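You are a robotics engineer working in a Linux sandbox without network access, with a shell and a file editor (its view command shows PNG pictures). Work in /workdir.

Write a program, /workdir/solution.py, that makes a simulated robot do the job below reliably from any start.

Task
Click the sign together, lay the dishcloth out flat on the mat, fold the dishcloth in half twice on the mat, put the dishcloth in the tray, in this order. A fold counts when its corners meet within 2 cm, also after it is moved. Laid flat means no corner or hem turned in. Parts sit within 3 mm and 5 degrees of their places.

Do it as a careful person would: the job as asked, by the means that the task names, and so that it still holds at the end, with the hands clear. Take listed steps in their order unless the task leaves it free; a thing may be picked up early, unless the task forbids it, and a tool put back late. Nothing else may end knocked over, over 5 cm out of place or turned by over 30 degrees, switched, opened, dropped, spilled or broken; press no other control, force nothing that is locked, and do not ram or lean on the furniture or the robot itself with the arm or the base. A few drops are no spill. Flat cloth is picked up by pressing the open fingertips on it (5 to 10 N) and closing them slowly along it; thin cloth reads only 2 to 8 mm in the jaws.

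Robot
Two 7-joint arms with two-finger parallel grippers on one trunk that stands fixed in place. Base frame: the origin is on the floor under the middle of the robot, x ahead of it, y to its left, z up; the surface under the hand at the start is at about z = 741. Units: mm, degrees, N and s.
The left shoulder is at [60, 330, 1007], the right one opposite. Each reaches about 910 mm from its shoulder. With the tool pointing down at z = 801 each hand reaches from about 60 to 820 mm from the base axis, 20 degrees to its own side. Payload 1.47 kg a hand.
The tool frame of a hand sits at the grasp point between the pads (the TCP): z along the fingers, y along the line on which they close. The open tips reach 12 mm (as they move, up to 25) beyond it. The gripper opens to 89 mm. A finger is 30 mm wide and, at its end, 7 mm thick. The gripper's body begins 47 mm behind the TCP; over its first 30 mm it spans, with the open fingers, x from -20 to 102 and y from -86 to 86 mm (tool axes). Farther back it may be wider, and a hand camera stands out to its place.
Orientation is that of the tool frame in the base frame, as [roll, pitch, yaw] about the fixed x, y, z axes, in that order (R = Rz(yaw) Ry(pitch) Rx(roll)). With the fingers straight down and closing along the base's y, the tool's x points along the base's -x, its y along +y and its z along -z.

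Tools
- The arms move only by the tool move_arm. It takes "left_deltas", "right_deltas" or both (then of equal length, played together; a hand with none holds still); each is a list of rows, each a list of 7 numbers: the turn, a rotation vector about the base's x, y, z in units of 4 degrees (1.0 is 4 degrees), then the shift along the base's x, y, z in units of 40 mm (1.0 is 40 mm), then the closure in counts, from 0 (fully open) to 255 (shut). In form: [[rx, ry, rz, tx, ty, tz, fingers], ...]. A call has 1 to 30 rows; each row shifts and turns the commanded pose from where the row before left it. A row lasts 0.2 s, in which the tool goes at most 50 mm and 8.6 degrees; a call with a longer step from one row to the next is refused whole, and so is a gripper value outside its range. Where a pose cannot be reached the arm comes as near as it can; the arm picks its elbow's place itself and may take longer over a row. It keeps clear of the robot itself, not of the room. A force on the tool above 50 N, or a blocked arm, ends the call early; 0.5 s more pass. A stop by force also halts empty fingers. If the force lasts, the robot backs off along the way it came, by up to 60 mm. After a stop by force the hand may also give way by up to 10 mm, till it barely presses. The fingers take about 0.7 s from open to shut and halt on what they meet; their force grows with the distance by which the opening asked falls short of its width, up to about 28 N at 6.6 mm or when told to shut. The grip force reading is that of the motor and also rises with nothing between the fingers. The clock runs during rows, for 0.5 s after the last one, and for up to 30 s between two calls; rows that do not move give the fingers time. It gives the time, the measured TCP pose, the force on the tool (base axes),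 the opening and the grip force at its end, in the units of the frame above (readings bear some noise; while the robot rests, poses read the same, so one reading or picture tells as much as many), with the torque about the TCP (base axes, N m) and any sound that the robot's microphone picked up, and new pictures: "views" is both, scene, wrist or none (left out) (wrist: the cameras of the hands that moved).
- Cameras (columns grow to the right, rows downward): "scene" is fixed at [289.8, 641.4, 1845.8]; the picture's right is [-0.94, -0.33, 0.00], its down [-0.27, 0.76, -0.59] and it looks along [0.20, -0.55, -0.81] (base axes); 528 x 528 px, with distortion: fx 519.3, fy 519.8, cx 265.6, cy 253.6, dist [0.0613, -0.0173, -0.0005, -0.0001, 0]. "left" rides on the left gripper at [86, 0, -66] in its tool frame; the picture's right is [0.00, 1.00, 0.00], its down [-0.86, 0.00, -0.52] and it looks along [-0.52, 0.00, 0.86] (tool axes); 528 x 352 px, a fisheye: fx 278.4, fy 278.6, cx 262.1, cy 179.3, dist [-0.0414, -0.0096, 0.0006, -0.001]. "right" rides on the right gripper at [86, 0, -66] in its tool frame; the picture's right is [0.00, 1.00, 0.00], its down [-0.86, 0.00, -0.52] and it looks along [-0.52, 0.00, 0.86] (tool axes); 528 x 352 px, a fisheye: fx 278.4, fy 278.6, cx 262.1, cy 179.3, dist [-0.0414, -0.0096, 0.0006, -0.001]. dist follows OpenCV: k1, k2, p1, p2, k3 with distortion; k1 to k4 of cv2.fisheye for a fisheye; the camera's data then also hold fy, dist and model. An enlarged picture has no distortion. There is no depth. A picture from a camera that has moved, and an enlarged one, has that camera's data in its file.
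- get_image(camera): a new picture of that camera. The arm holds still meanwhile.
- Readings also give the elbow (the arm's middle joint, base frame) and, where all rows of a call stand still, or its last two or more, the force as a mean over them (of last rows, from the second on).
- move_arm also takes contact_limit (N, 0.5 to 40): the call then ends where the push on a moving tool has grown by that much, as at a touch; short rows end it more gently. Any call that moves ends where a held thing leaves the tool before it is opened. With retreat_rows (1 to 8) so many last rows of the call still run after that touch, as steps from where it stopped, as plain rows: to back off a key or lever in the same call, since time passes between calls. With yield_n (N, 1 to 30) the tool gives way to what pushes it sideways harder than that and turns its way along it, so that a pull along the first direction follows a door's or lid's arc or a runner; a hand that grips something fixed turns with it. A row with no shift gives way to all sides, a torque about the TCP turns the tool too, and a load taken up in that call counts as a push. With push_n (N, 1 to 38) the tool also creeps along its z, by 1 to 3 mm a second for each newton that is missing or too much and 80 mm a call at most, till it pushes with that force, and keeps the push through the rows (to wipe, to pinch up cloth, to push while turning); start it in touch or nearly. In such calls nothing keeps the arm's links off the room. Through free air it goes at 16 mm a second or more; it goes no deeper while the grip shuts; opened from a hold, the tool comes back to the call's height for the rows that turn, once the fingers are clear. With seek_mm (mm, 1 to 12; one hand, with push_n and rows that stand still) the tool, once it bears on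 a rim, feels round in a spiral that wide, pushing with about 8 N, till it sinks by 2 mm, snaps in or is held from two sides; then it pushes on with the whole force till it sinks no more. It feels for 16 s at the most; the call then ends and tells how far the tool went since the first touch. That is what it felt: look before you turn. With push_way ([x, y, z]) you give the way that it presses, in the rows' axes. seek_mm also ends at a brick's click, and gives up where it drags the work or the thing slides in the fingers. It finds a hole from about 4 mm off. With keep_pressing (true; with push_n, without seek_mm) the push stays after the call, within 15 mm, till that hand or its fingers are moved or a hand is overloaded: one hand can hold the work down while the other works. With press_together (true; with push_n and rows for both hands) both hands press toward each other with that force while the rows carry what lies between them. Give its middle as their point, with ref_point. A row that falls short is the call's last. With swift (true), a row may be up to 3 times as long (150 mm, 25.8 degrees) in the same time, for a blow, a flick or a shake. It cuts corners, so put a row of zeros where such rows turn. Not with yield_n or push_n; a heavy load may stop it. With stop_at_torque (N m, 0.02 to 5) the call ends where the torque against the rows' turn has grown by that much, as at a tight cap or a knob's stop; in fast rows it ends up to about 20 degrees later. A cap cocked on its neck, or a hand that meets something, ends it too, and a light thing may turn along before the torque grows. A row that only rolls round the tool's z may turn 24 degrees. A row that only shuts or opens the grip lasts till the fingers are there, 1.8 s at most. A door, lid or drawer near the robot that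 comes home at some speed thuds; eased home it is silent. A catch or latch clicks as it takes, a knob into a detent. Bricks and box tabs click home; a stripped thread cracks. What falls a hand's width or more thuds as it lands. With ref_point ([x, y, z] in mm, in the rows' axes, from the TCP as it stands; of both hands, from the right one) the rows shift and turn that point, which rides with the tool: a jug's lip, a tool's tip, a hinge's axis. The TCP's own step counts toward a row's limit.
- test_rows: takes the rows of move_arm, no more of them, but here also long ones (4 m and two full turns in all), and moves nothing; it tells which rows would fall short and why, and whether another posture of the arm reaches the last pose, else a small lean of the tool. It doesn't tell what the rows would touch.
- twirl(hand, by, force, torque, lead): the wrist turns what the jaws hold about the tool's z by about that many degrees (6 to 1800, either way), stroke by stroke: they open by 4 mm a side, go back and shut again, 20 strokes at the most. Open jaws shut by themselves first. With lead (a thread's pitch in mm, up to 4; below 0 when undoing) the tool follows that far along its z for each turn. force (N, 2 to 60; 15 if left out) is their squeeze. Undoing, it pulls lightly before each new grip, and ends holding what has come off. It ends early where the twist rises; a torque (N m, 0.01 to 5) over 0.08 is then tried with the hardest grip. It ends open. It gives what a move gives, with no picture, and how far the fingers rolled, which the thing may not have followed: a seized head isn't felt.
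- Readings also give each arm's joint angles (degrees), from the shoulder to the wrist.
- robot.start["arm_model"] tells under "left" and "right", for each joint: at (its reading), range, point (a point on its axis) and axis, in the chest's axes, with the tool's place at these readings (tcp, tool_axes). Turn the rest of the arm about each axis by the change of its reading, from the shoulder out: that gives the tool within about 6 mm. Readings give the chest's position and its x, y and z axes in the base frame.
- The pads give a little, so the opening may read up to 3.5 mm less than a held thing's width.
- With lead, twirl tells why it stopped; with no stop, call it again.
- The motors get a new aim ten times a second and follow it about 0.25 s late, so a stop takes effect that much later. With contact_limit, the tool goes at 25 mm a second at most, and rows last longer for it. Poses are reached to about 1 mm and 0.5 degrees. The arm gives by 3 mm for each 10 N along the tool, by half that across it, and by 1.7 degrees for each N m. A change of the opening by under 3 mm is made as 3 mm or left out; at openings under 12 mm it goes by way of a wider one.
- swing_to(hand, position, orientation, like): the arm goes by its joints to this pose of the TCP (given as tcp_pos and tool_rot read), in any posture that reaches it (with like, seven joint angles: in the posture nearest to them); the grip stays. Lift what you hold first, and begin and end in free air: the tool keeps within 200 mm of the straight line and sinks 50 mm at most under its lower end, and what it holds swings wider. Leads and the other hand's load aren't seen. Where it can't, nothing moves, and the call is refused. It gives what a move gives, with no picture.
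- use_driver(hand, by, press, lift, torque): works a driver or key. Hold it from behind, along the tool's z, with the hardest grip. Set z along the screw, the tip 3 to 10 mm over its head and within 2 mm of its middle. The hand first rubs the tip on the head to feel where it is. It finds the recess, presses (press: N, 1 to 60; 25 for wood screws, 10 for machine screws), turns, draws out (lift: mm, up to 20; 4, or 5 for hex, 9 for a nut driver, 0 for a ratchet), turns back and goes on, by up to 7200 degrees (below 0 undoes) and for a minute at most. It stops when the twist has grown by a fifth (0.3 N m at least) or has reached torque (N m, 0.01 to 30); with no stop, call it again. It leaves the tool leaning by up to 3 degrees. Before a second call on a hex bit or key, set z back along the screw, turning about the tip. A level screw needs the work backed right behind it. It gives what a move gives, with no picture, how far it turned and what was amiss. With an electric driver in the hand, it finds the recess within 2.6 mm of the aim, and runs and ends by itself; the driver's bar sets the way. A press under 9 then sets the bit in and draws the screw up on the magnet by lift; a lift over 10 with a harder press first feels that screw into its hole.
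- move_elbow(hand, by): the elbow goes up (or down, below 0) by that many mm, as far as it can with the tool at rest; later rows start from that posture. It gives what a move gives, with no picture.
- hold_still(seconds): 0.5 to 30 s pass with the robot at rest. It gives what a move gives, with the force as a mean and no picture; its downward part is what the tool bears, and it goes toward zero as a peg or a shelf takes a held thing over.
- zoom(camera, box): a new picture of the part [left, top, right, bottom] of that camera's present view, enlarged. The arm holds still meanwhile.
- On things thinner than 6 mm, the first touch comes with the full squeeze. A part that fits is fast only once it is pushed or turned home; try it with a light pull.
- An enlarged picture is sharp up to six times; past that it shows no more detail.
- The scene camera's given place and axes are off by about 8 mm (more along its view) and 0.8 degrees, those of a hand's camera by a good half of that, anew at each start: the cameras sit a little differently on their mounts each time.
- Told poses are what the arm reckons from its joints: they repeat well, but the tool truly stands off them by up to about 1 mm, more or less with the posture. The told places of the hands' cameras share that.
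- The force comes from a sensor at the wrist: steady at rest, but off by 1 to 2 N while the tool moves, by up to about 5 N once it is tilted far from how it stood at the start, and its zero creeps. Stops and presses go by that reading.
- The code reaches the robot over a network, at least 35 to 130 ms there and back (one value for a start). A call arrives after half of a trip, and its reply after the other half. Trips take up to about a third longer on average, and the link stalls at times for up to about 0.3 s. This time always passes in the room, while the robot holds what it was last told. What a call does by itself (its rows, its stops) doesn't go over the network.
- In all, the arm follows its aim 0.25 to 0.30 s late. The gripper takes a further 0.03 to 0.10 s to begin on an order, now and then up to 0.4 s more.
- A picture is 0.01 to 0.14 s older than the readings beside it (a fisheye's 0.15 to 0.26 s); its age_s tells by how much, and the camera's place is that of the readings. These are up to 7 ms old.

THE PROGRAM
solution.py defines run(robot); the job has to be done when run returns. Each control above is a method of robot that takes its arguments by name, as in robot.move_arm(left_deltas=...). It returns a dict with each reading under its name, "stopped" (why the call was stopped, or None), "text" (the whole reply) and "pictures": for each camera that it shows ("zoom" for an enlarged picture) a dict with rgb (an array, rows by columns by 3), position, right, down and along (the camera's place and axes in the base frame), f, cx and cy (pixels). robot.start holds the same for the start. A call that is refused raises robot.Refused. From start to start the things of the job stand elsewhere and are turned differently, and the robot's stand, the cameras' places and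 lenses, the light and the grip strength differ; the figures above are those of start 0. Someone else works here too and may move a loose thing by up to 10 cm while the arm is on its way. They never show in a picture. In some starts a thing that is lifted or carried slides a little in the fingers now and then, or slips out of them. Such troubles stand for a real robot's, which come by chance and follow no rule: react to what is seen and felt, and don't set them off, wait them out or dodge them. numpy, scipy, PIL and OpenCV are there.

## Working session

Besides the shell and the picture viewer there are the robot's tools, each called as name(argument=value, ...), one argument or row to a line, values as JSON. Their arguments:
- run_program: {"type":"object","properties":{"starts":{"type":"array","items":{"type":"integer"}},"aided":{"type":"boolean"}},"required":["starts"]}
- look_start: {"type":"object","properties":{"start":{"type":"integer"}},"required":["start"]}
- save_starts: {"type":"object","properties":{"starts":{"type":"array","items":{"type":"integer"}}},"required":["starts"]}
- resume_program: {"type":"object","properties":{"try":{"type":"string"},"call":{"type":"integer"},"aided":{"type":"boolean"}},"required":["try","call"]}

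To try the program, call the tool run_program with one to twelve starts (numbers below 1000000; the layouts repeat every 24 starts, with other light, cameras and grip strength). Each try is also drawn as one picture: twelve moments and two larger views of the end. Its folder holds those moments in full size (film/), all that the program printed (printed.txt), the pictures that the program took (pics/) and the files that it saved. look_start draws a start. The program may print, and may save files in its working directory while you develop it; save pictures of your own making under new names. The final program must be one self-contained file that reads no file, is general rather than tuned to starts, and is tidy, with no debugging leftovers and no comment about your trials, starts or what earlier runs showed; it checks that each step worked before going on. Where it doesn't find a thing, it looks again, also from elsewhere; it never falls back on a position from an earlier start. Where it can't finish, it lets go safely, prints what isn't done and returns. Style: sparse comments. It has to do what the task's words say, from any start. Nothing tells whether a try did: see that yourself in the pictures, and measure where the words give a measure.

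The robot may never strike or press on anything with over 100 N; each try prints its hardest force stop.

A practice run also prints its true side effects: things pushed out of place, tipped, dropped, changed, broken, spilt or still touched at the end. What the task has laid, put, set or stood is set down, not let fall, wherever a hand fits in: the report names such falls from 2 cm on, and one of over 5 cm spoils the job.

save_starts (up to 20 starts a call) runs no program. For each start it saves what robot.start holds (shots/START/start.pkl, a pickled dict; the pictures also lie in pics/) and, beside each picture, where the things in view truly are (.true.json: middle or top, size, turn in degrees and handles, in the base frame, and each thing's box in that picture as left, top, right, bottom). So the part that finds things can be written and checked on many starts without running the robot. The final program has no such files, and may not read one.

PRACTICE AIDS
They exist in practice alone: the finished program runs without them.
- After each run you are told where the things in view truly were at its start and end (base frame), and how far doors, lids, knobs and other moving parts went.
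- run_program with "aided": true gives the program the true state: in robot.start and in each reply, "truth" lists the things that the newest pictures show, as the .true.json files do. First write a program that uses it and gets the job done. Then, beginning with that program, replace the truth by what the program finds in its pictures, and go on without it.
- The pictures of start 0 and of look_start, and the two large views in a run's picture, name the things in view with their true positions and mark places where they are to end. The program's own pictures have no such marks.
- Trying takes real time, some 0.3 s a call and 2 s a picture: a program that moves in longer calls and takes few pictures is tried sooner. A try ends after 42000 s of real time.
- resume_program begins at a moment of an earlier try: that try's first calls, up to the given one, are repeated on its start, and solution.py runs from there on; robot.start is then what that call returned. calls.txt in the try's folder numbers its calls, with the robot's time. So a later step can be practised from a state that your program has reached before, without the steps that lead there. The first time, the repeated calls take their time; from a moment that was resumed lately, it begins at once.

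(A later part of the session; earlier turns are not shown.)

```bash
cd /workdir && cat src/a_core.py
```

```text
"""Click the price sign together, then lay out, fold twice and put away the dishcloth."""
import collections
import contextlib
import functools
import itertools
import re

import cv2
import numpy as np
from scipy.optimize import least_squares
from scipy.spatial.transform import Rotation

X, Y, Z = np.eye(3)
TABLE = 740.0
MAT = 741.0


class Failed(Exception):
    """A step did not work."""


class Hopeless(Exception):
    """Trying again will not help."""


# ---------------------------------------------------------------- geometry

def unit(v):
    v = np.asarray(v, float)
    return v / np.linalg.norm(v, axis=-1, keepdims=True)


def norm(v):
    return np.linalg.norm(v, axis=-1)


def sin(deg):
    return np.sin(np.radians(deg))


def cos(deg):
    return np.cos(np.radians(deg))


def wrap(deg, period=360):
    return (deg + period / 2) % period - period / 2


def heading(deg):
    return np.array([cos(deg), sin(deg), 0.0])


def bearing(v):
    return np.degrees(np.arctan2(v[1], v[0]))


def at(p, z):
    return np.array([p[0], p[1], z], float)


def turn(axis, deg):
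    return Rotation.from_rotvec(unit(axis) * np.radians(deg)).as_matrix()


def turn_between(R0, R1):
    return Rotation.from_matrix(R1 @ R0.T).as_rotvec(degrees=True)


def tool(azimuth, tilt=0.0, roll=0.0):
    """Fingers down, camera side toward the azimuth; a positive tilt points them to that side."""
    return turn(Z, azimuth) @ turn(Y, -tilt) @ turn(X, roll) @ np.diag([1.0, -1.0, -1.0])


def tip(width):
    """How far the fingertips reach beyond the TCP at this opening."""
    return 12 + 13 * np.sqrt(max(0.0, 1 - (width / 89) ** 2))


def ramp(n):
    return np.arange(1, n + 1) / n


def polyline(points, step):
    points = np.array(points, float)
    s = np.r_[0, np.cumsum(norm(np.diff(points, axis=0)))]
    marks = ramp(int(np.ceil(s[-1] / step))) * s[-1]
    return np.stack([np.interp(marks, s, column) for column in points.T], 1)


class Box:
    def __init__(self, centre, R, size):
        self.centre, self.R, self.half = np.array(centre, float), R, np.array(size, float) / 2

    def lattice(self):
        return block(*np.outer(self.half, np.linspace(-1, 1, 7))) @ self.R.T + self.centre

    def distance(self, points):
        d = np.abs((points - self.centre) @ self.R) - self.half
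        return norm(np.maximum(d, 0)) + np.minimum(d.max(-1), 0)

    def hides(self, origin, points, margin):
        start, ways = (origin - self.centre) @ self.R, (points - origin) @ self.R + 1e-9
        a, b = (-self.half - margin - start) / ways, (self.half + margin - start) / ways
        enter, leave = np.minimum(a, b).max(-1), np.maximum(a, b).min(-1)
        return (enter < leave) & (enter < 1) & (enter > 0)


def boxed(pieces, p, R):
    return [Box(p + R @ (piece.min(0) + piece.max(0)) / 2, R, np.ptp(piece, axis=0)) for piece in pieces]


def balls_in(low, high, radius):
    """Spheres (x, y, z, r) that line the inside of a box."""
    low, high = np.array(low) + radius, np.array(high) - radius
    axes = [np.linspace(a, b, 1 + int(np.ceil(abs(b - a) / (1.6 * radius) - 1e-6))) for a, b in zip(low, high)]
    return np.array([(*p, radius) for p in itertools.product(*axes)])


@functools.lru_cache(None)
def hand_shape(width):
    w, t = width / 2, tip(width)
    linkage = [(x, w + y, t - z, 10) for x in (-4, 4) for y, z in ((10, 46), (22, 55), (34, 64), (42 - w / 5, 68 + w / 4))]
    finger = np.vstack([balls_in((-15, w, t - 14), (15, w + 7, t), 3.5),
                        balls_in((-15, w, t - 44), (15, w + 14, t - 13), 7), linkage])
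    body = np.vstack([balls_in((-24, -51, -75), (24, 51, -46), 12),
                      balls_in((-36, -52, -175), (36, 52, -70), 26),
                      balls_in((-54, -18, -122), (-30, 18, -80), 12),
                      balls_in((76, -20, -102), (110, 20, -60), 14),
                      [(45, 0, -115, 12), (65, 0, -103, 12), (0, 0, -200, 44), (0, 0, -245, 48)]])
    return np.vstack([finger, finger * [1, -1, 1, 1], body])


# ---------------------------------------------------------------- kinematics

class Chain:
    """Batched kinematics of one arm, from the model that the robot tells."""

    def __init__(self, start, side):
        model = start["arm_model"][side]
        origin, axes = np.array(start["chest position"]), np.array(start["chest axes"])
        self.zero, self.limits = np.array(model["at"]), np.array(model["range"])
        self.points = np.array(model["point"]) @ axes + origin
        self.axes = unit(np.array(model["axis"]) @ axes)
        self.tcp = np.array(model["tcp"]) @ axes + origin
        self.frame = Rotation.from_matrix((np.array(model["tool_axes"]) @ axes).T).as_matrix()
        self.skew = np.array([np.cross(np.eye(3), a) for a in self.axes])
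        self.shoulder = self.points[0]

    def forward(self, q):
        d = np.radians(q - self.zero)[..., None, None]
        turns = np.eye(3) + np.sin(d) * self.skew + (1 - np.cos(d)) * (self.skew @ self.skew)
        R, t = np.tile(np.eye(3), (len(q), 1, 1)), np.zeros((len(q), 3))
        points, axes = np.empty((2, len(q), 7, 3))
        for i in range(7):
            points[:, i], axes[:, i] = R @ self.points[i] + t, R @ self.axes[i]
            R = R @ turns[:, i]
            t = points[:, i] - R @ self.points[i]
        return R @ self.tcp + t, R @ self.frame, points, axes

    def linearise(self, q, p, R):
        p0, R0, points, axes = self.forward(q)
        error = np.c_[p - p0, 200 * Rotation.from_matrix(R @ R0.swapaxes(1, 2)).as_rotvec()]
        return error, np.concatenate([np.cross(axes, p0[:, None] - points), 200 * axes], 2)

    def solve(self, p, R, q, relax=30):
        """Joint angles and a strain figure (above 10: out of reach) for each pose, starting from q."""
        weight = np.array([0, 0, 60, 0, 20, 0, 3.0])
        for i in range(relax + 12):
            error, Jt = self.linearise(q, p, R)
            error *= np.minimum(1, 120 / (norm(error) + 1e-9))[:, None]
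            pull = weight * (i < relax)
            step = np.linalg.solve(Jt @ Jt.swapaxes(1, 2) + np.diag(pull + 40),
                                   Jt @ error[..., None] - (pull * np.radians(q))[..., None])[..., 0]
            q = np.clip(q + np.clip(np.degrees(step), -20, 20), self.limits[:, 0] + 3, self.limits[:, 1] - 3)
        error, Jt = self.linearise(q, p, R)
        margin = np.minimum(q - self.limits[:, 0], self.limits[:, 1] - q)
        agility = np.linalg.svd(Jt, compute_uv=False)[:, -1]
        strain = ((q[:, 2] / 50) ** 2 + (q[:, 4] / 70) ** 2 + (q[:, 6] / 170) ** 2
                  + (np.maximum(0, 25 - margin) ** 2).sum(1) / 80
                  + (np.maximum(0, 50 - q[:, 3]) / 9) ** 2 + (np.maximum(0, 50 - agility) / 18) ** 2)
        return q, strain + np.where(norm(error) > 1, 100 + norm(error), 0)

    def postures(self, p, R):
        """The most relaxed posture, elbow up, for each pose."""
        p, R = np.reshape(p, (-1, 3)), np.reshape(R, (-1, 3, 3))
        out = p - 240 * R[:, :, 2] - self.shoulder
        base = np.degrees(np.arctan2(out[:, 1], out[:, 0])) * self.axes[0, 2].round()
        seeds = np.array([(0, 10, 0, 105, q5, q6, q7) for q5, q6 in ((0, 60), (0, -40), (50, 40), (-50, 40))
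                          for q7 in (-110, 0, 110)], float)
        q = np.tile(seeds, (len(p), 1))
        q[:, 0] = np.repeat(base, len(seeds))
        q, strain = self.solve(np.repeat(p, len(seeds), 0), np.repeat(R, len(seeds), 0), q)
        best = strain.reshape(len(p), -1).argmin(1) + np.arange(len(p)) * len(seeds)
        return q[best], strain[best]

    def links(self, q):
        """Spheres along the upper arm and the cranked forearm."""
        points, axes = self.forward(q)[2:]
        shoulder, elbow, wrist = points[:, 1], points[:, 3], points[:, 4]
        crank = wrist - axes[:, 4] * ((wrist - elbow) * axes[:, 4]).sum(1, keepdims=True) * 0.7
        balls = [np.c_[a + (b - a) * t, np.full(len(q), radius)] for a, b, radius, count
                 in ((shoulder, elbow, 66.0, 4), (elbow, crank, 58.0, 2), (crank, wrist, 52.0, 4)) for t in ramp(count)]
        return np.stack(balls, 1)


# ---------------------------------------------------------------- motion

class Rig:
    """The robot with its latest readings and what is known to stand around it."""

    def __init__(self, robot):
        self.robot, self.reading, self.settled, self.rows_played = robot, robot.start, False, 0
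        self.fixtures, self.parts = {"unseen": [Box((950, 0, TABLE + 130), np.eye(3), (460, 1400, 260))]}, []
        self.mat, self.low, self.high, self.doubted, self.dropped = None, None, None, [], False
        self.left, self.right = self.hands = Hand(self, "left"), Hand(self, "right")

    def call(self, control, **arguments):
        try:
            reply = getattr(self.robot, control)(**arguments)
        except self.robot.Refused as why:
            raise Failed(f"{control} was refused: {why}") from None
        if "left_tcp_pos" in reply:
            self.reading, self.settled = reply, control == "hold_still"
        return reply

    def all(self, kind):
        return [part for part in self.parts if type(part) is kind]

    def settle(self):
        """Pictures lag behind the readings, so they only count once the arms have come to rest."""
        if not self.settled:
            self.call("hold_still", seconds=0.8)

    def play(self, tracks, **options):
        """Runs (position, orientation, opening) rows for each hand; None keeps a value. Returns why it stopped."""
        for first in range(0, len(next(iter(tracks.values()))), 30):
            before = {hand: (hand.aim_p, hand.aim_R) for hand in tracks}
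            rows = {hand.side + "_deltas": [hand.row(*pose) for pose in track[first:first + 30]]
                    for hand, track in tracks.items()}
            try:
                stopped = self.call("move_arm", views="none", **rows, **options)["stopped"]
            except Failed:
                for hand, aim in before.items():
                    hand.aim_p, hand.aim_R = aim
                raise
            self.rows_played = first + next((int(n) for n in re.findall(r"in row (\d+)", stopped or "")), 30)
            for hand in tracks:
                if stopped or "push_n" in options:
                    hand.aim_p = hand.p
                if stopped and norm(turn_between(hand.R, hand.aim_R)) > 1.5:
                    hand.aim_R = hand.R
            if stopped:
                return stopped
        return None

    def clearance(self, balls, ignore=(), floor=True):
        """Least gap between each set of spheres and the room."""
        gap = balls[..., 2] - TABLE if floor else np.full(balls.shape[:-1], 999.0)
        loose = [part.boxes() for part in self.parts if part not in ignore and not part.holder]
        for box in itertools.chain(*self.fixtures.values(), *loose):
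            gap = np.minimum(gap, box.distance(balls[..., :3]))
        return (gap - balls[..., 3]).min(-1)


class Hand:
    def __init__(self, rig, side):
        self.rig, self.side = rig, side
        self.sign = 1 if side == "left" else -1
        self.chain = Chain(rig.robot.start, side)
        self.aim_p, self.aim_R = self.p, self.R
        self.opening = 0.0 if self.read("finger_force") > 10 else float(self.width)
        self.held, self.squeezed = None, 0.0
        self.eye = Eye(self)

    def read(self, name):
        return np.array(self.rig.reading[f"{self.side}_{name}"], float)

    p = property(lambda self: self.read("tcp_pos"))
    R = property(lambda self: Rotation.from_euler("xyz", self.read("tool_rot"), degrees=True).as_matrix())
    q = property(lambda self: self.read("joint angles"))
    width = property(lambda self: self.read("gripper_width"))
    force = property(lambda self: self.read("ft_force"))
    torque = property(lambda self: self.read("wrist_torque"))
    other = property(lambda self: self.rig.right if self.sign > 0 else self.rig.left)

    def outward(self, p):
        return bearing(p - self.chain.shoulder)

    def row(self, p, R, opening):
        p = self.aim_p if p is None else np.array(p, float)
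        R = self.aim_R if R is None else R
        self.opening = self.opening if opening is None else float(opening)
        row = [*turn_between(self.aim_R, R) / 4, *(p - self.aim_p) / 40, np.clip(255 * (1 - self.opening / 89), 0, 255)]
        self.aim_p, self.aim_R = p, R
        return [float(v) for v in row]

    def play(self, track, **options):
        return self.rig.play({self: track}, **options)

    def line(self, p=None, R=None, opening=None, step=25.0, rows=None):
        p = self.aim_p if p is None else np.array(p, float)
        spin = np.zeros(3) if R is None else turn_between(self.aim_R, R)
        rows = rows or int(max(1, np.ceil(norm(p - self.aim_p) / step), np.ceil(norm(spin) / 6)))
        return [(self.aim_p + (p - self.aim_p) * t,
                 Rotation.from_rotvec(spin * t, degrees=True).as_matrix() @ self.aim_R, opening) for t in ramp(rows)]

    def move(self, p=None, R=None, opening=None, step=25.0, rest=0):
        """A straight move through free air, which has to arrive."""
        p, R = self.aim_p if p is None else p, self.aim_R if R is None else R
        for _ in range(2):
            stopped = self.play(self.line(p, R, opening, step) + [(None, None, None)] * rest)
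            if stopped:
                break
            if norm(self.p - p) < 3 and norm(turn_between(self.R, R)) < 2:
                return
            self.aim_p, self.aim_R = self.p, self.R
        raise Failed(f"the {self.side} hand did not arrive: {stopped or 'out of reach'}")

    def grip(self, opening):
        if opening != self.opening:
            self.play([(None, None, opening)] + [(None, None, None)] * (2 if opening == 0 else 0))

    def shape(self, p, R, opening):
        balls = np.vstack([hand_shape(round(float(opening))), *([self.held.balls()] if self.held else [])])
        centres = np.einsum("nij,kj->nki", np.reshape(R, (-1, 3, 3)), balls[:, :3]) + np.reshape(p, (-1, 1, 3))
        return np.concatenate([centres, np.broadcast_to(balls[:, 3:], (*centres.shape[:2], 1))], 2)

    def body(self, q, opening):
        p, R = self.chain.forward(q)[:2]
        return np.concatenate([self.shape(p, R, opening), self.chain.links(q)], 1)

    def room(self, q, opening, ignore=(), alone=False):
        """Least gap to the room and, unless that is going to make way, to the other arm in each posture."""
        mine = self.body(q, opening)
        if alone:
            return self.rig.clearance(mine, ignore)
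        theirs = self.other.body(self.other.q[None], self.other.width)[0]
        large, theirs = mine[:, mine[0, :, 3] > 10], theirs[theirs[:, 3] > 10]
        apart = norm(large[:, :, None, :3] - theirs[:, :3]) - large[:, :, None, 3] - theirs[:, 3]
        return np.minimum(self.rig.clearance(mine, ignore), apart.min((1, 2)) - 30)

    def route(self, goal):
        """Postures from here to the goal that keep clear, raising the arm where needed."""
        start, best = self.q, None
        ends = self.room(np.array([start, goal]), self.width).min()
        for lift, fold in ((0, 0), (12, 0), (20, 15), (32, 20), (45, 35)):
            up = np.array([0, -lift, 0, fold, 0, 0, 0.0])
            via = [start, goal] if lift == 0 else [start, *np.clip([start + up, goal + up], *(self.chain.limits + [6, -6]).T), goal]
            gap = self.room(polyline(via, 4), self.width).min()
            if best is None or gap > best[0]:
                best = gap, via
            if gap > min(30, ends - 2):
                break
        if best[0] < min(6, ends - 2):
            raise Failed(f"no clear way for the {self.side} arm")
        return best[1]

    def swing(self, q):
        """Goes to a posture along the joints' straight line, in parts that the robot takes as given."""
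        start = self.q
        p = self.chain.forward(start + (q - start) * np.linspace(0, 1, 13)[:, None])[0]
        bulge = norm(p - np.linspace(p[0], p[-1], 13)).max()
        if bulge > 120 or p[:, 2].min() < min(p[0, 2], p[-1, 2]) - 30:
            self.swing((start + q) / 2)
            return self.swing(q)
        p, R = (v[0] for v in self.chain.forward(q[None])[:2])
        try:
            stopped = self.rig.call("swing_to", hand=self.side, position=p.tolist(), like=q.tolist(),
                                    orientation=Rotation.from_matrix(R).as_euler("xyz", degrees=True).tolist())["stopped"]
        except Failed:
            if np.abs(q - start).max() < 25:
                raise
            self.swing((start + q) / 2)
            return self.swing(q)
        self.aim_p, self.aim_R = (self.p, self.R) if stopped else (p, R)
        if stopped:
            raise Failed(f"the {self.side} arm was stopped: {stopped}")

    def go(self, p, R, q=None):
        if q is None:
            (q,), (strain,) = self.chain.postures(p, R)
            if strain > 100:
                raise Failed(f"the {self.side} arm cannot reach {np.round(p)}")
        if np.abs(q - self.q).max() < 12 and self.room(polyline([self.q, q + 1e-3], 3), self.width).min() > 10:
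            return self.move(p, R)
        for posture in self.route(q)[1:]:
            self.swing(posture)

    def home_in(self, p, R):
        """Corrects for the play in the joints."""
        self.move(p, R, step=10, rest=2)
        if norm(self.p - p) > 0.4:
            self.move(self.aim_p + p - self.p, rest=2)

    def park(self):
        p = np.array([330, self.sign * 600, 1010.0])
        if norm(self.p - p) > 20:
            self.go(p, tool(self.outward(p)))
```

```bash
cd /workdir && ls runs | tail -15; for d in runs/112*; do echo == $d; cat $d/printed.txt | head -20; done; cat pk.sh
```

```text
111_start78
111_start79
111_start82
111_start83
112_start72
112_start73
112_start74
112_start75
112_start76
112_start77
112_start78
112_start79
112_start80
112_start82
112_start83
== runs/112_start72
CFG sk=6,hy=3,td=24
#58 strip m0.94 a0.98 yaw 90 top-bottom [-5,0] [0,3]
#73 up [[-6,-1],[25,2],[6,-11]] S31 [4.1, 6.5]
#99 quarter m0.99 a1.09 yaw 104 [[-10,-9],[22,4],[10,-3]] SPREAD 35
#111 scoop 6.8 4.8
#114 lift [[-4,-2],[30,2],[17,-7]] S35 [4.8]
#117 hang [[-2,3],[32,0],[22,-11]] S38 [4.4]
#130 tray m0.97 a1.08 yaw 12 [[-2,-9],[35,8],[25,1]] SPREAD 41
== runs/112_start73
CFG sk=4,so=30
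#55 strip m0.95 a1.00 yaw 88 top-bottom [-5,0] [0,3]
#65 up [[-5,0],[21,1],[10,-10]] S26 [4.0, 4.3]
#93 quarter m0.99 a1.09 yaw 104 [[-8,-5],[22,4],[13,-3]] SPREAD 31
#105 scoop 7.8 4.7
#108 lift [[-5,-1],[24,-3],[16,-9]] S31 [4.7]
#111 hang [[-9,0],[15,-11],[7,-18]] S41 [4.3]
#127 tray m0.89 a0.99 yaw -4 [[-8,-13],[22,14],[13,16]] SPREAD 41
== runs/112_start74
CFG sk=0,psi2=-12,so=45
#60 strip m0.93 a0.98 yaw 90 top-bottom [-4,-2] [0,4]
#75 up [[-6,-4],[23,2],[2,-14]] S30 [4.4, 6.4]
#101 quarter m0.99 a1.07 yaw 108 [[-9,-5],[22,6],[2,-8]] SPREAD 34
#111 scoop 8.7 4.8
#114 lift [[7,1],[26,-5],[2,-15]] S31 [4.8]
#117 hang [[-10,0],[27,-11],[1,-19]] S40 [4.4]
#130 tray m0.76 a0.91 yaw -18 [[-9,-14],[27,7],[5,18]] SPREAD 42
== runs/112_start75
CFG sk=4,inf=3,so=30
#60 strip m0.93 a0.98 yaw 90 top-bottom [-3,0] [1,4]
#75 up [[-8,-3],[23,1],[5,-13]] S32 [5.9, 6.3]
#101 quarter m0.99 a1.09 yaw 105 [[-11,-6],[20,4],[8,-3]] SPREAD 33
#112 scoop 6.3 5.6
#115 lift [[-9,-4],[20,-7],[4,-14]] S35 [5.6]
#118 hang [[-12,-2],[10,-14],[-2,-19]] S41 [4.3]
#131 tray m0.93 a1.02 yaw -20 [[-9,-33],[21,2],[14,3]] SPREAD 47
== runs/112_start76
CFG sk=4,inf=3,sy=-20
#59 strip m0.95 a1.00 yaw 88 top-bottom [-3,0] [5,4]
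FAILED the hands cannot reach the cloth
#61 end [[-67,-207,2],[-67,-204,1],[-50,191,1],[-54,196,3]] 
== runs/112_start77
CFG sk=4,sy=20
#58 strip m0.96 a1.00 yaw 90 top-bottom [-4,0] [1,3]
#69 up [[-4,-1],[24,2],[4,-12]] S28 [6.5, 6.5]
#95 quarter m0.99 a1.11 yaw 86 [[-13,-10],[21,4],[9,-3]] SPREAD 37
#104 scoop 6.5 4.4
#107 lift [[-8,-2],[32,0],[22,-9]] S40 [4.4]
#110 hang [[-4,5],[30,-2],[19,-14]] S44 [4.1]
#123 tray m0.94 a1.07 yaw 8 [[-10,-7],[29,0],[22,0]] SPREAD 40
== runs/112_start78
CFG sk=4,inf=22,so=-30
#58 strip m0.95 a1.00 yaw 90 top-bottom [-4,0] [-1,4]
#67 up [[-9,-1],[-4,0],[-18,-10]] S36 [3.2, 4.3]
#91 quarter m0.98 a1.07 yaw 110 [[-16,-22],[-15,8],[-29,0]] SPREAD 29
#103 scoop 3.6 3.2
#106 lift [[-5,-17],[3,0],[3,-4]] S20 [3.2]
#109 hang [[-4,-16],[2,-4],[-1,-12]] S18 [3.2]
#122 tray m0.54 a0.75 yaw 0 [[-9,2],[4,1],[1,8]] SPREAD 13
== runs/112_start79
CFG sk=0,psi2=12,sy=-20
#60 strip m0.95 a0.99 yaw 90 top-bottom [-4,1] [6,3]
#71 up [[-37,-31],[-15,-10],[-59,-30]] S88 [2.4, 3.6]
#97 quarter m0.98 a1.06 yaw 82 [[-56,-35],[-33,6],[-70,-12]] SPREAD 71
#106 scoop 7.2 2.4
#109 lift [[-130,-60],[9,-7],[-127,-52]] S149 [2.4]
#125 tray m0.70 a0.91 yaw -32 [[-129,58],[18,82],[-151,18]] SPREAD 193
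== runs/112_start80
CFG sk=0,psi2=12,so=-30
#81 strip m0.95 a1.00 yaw 90 top-bottom [-4,0] [2,1]
#93 up [[-12,-4],[31,1],[10,-11]] S44 [3.2, 3.2]
FAILED no camera can be brought over the tray
#102 end [[-102,39,3],[-91,52,3],[-65,63,5],[-79,50,5]] spread 44
== runs/112_start82
CFG sk=4,inf=22,td=24
#56 strip m0.95 a1.00 yaw 90 top-bottom [-2,0] [-1,3]
#71 up [[-5,-2],[2,0],[-9,-10]] S30 [3.3, 3.9]
#99 quarter m0.94 a1.01 yaw 100 [[-12,-17],[1,2],[-2,-3]] SPREAD 23
#110 scoop 10.8 9.6
#116 hang [[-30,-67],[70,0],[49,-66]] S122 [7.5]
#129 tray m0.72 a0.98 yaw -37 [[-62,6],[46,86],[13,91]] SPREAD 135
== runs/112_start83
CFG sk=0,psi2=-12,sy=20
#58 strip m0.94 a0.98 yaw 90 top-bottom [-5,-1] [5,2]
FAILED the hands cannot reach the cloth
#60 end [[-63,-211,2],[-64,-206,1],[-56,188,1],[-58,193,3]] 
#!/bin/bash
# pk.sh cols glob... : last matching picture(s) of each run
cd /workdir; rm -f tmp/a.png; python3 - "$@" <<'P'
import sys,glob,cv2,numpy as np
exec(open('tmp/lib.py').read().split('def save')[1].split('def closeups')[0].join(['def save','']))
cols,W,sl,pat=int(sys.argv[1]),int(sys.argv[2]),sys.argv[3],sys.argv[4]; ims=[]
for d in sys.argv[5:]:
    for f in eval('sorted(glob.glob(d+"/pics/"+pat))[%s]'%sl):
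        im=np.uint8(255*(cv2.imread(f)[...,::-1]/255)**.8).copy(); cv2.putText(im,d.split('start')[-1]+' '+f.split('/')[-1][:-4],(5,22),0,.7,(255,0,255),2); ims.append(im)
save('a.png',ims,cols,W)
P
```

```bash
cd /workdir; ./pk.sh 3 1500 "0:3" "*_zoom.png" runs/112_start78 runs/112_start82 runs/112_start72; ls runs/112_start78 runs/112_start78/pics
```

```text
runs/112_start78:
calls.txt
film
film.png
log.txt
pics
printed.txt
solution.py
state.pkl

runs/112_start78/pics:
000_left.json
000_left.png
000_right.json
000_right.png
000_scene.json
000_scene.png
006_left.json
006_left.png
013_right.json
013_right.png
014_scene.json
014_scene.png
034_left.json
034_left.png
042_right.json
042_right.png
043_scene.json
043_scene.png
054_scene.json
054_scene.png
066_left.json
066_left.png
073_right.json
073_right.png
074_scene.json
074_scene.png
075_zoom.json
075_zoom.png
085_scene.json
085_scene.png
097_right.json
097_right.png
101_right.json
101_right.png
107_left.json
107_left.png
112_right.json
112_right.png
113_scene.json
113_scene.png
114_zoom.json
114_zoom.png
128_scene.json
128_scene.png
130_scene.json
130_scene.png
133_scene.json
133_scene.png
143_right.json
143_right.png
146_right.json
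146_right.png
147_scene.json
147_scene.png
148_zoom.json
148_zoom.png
```

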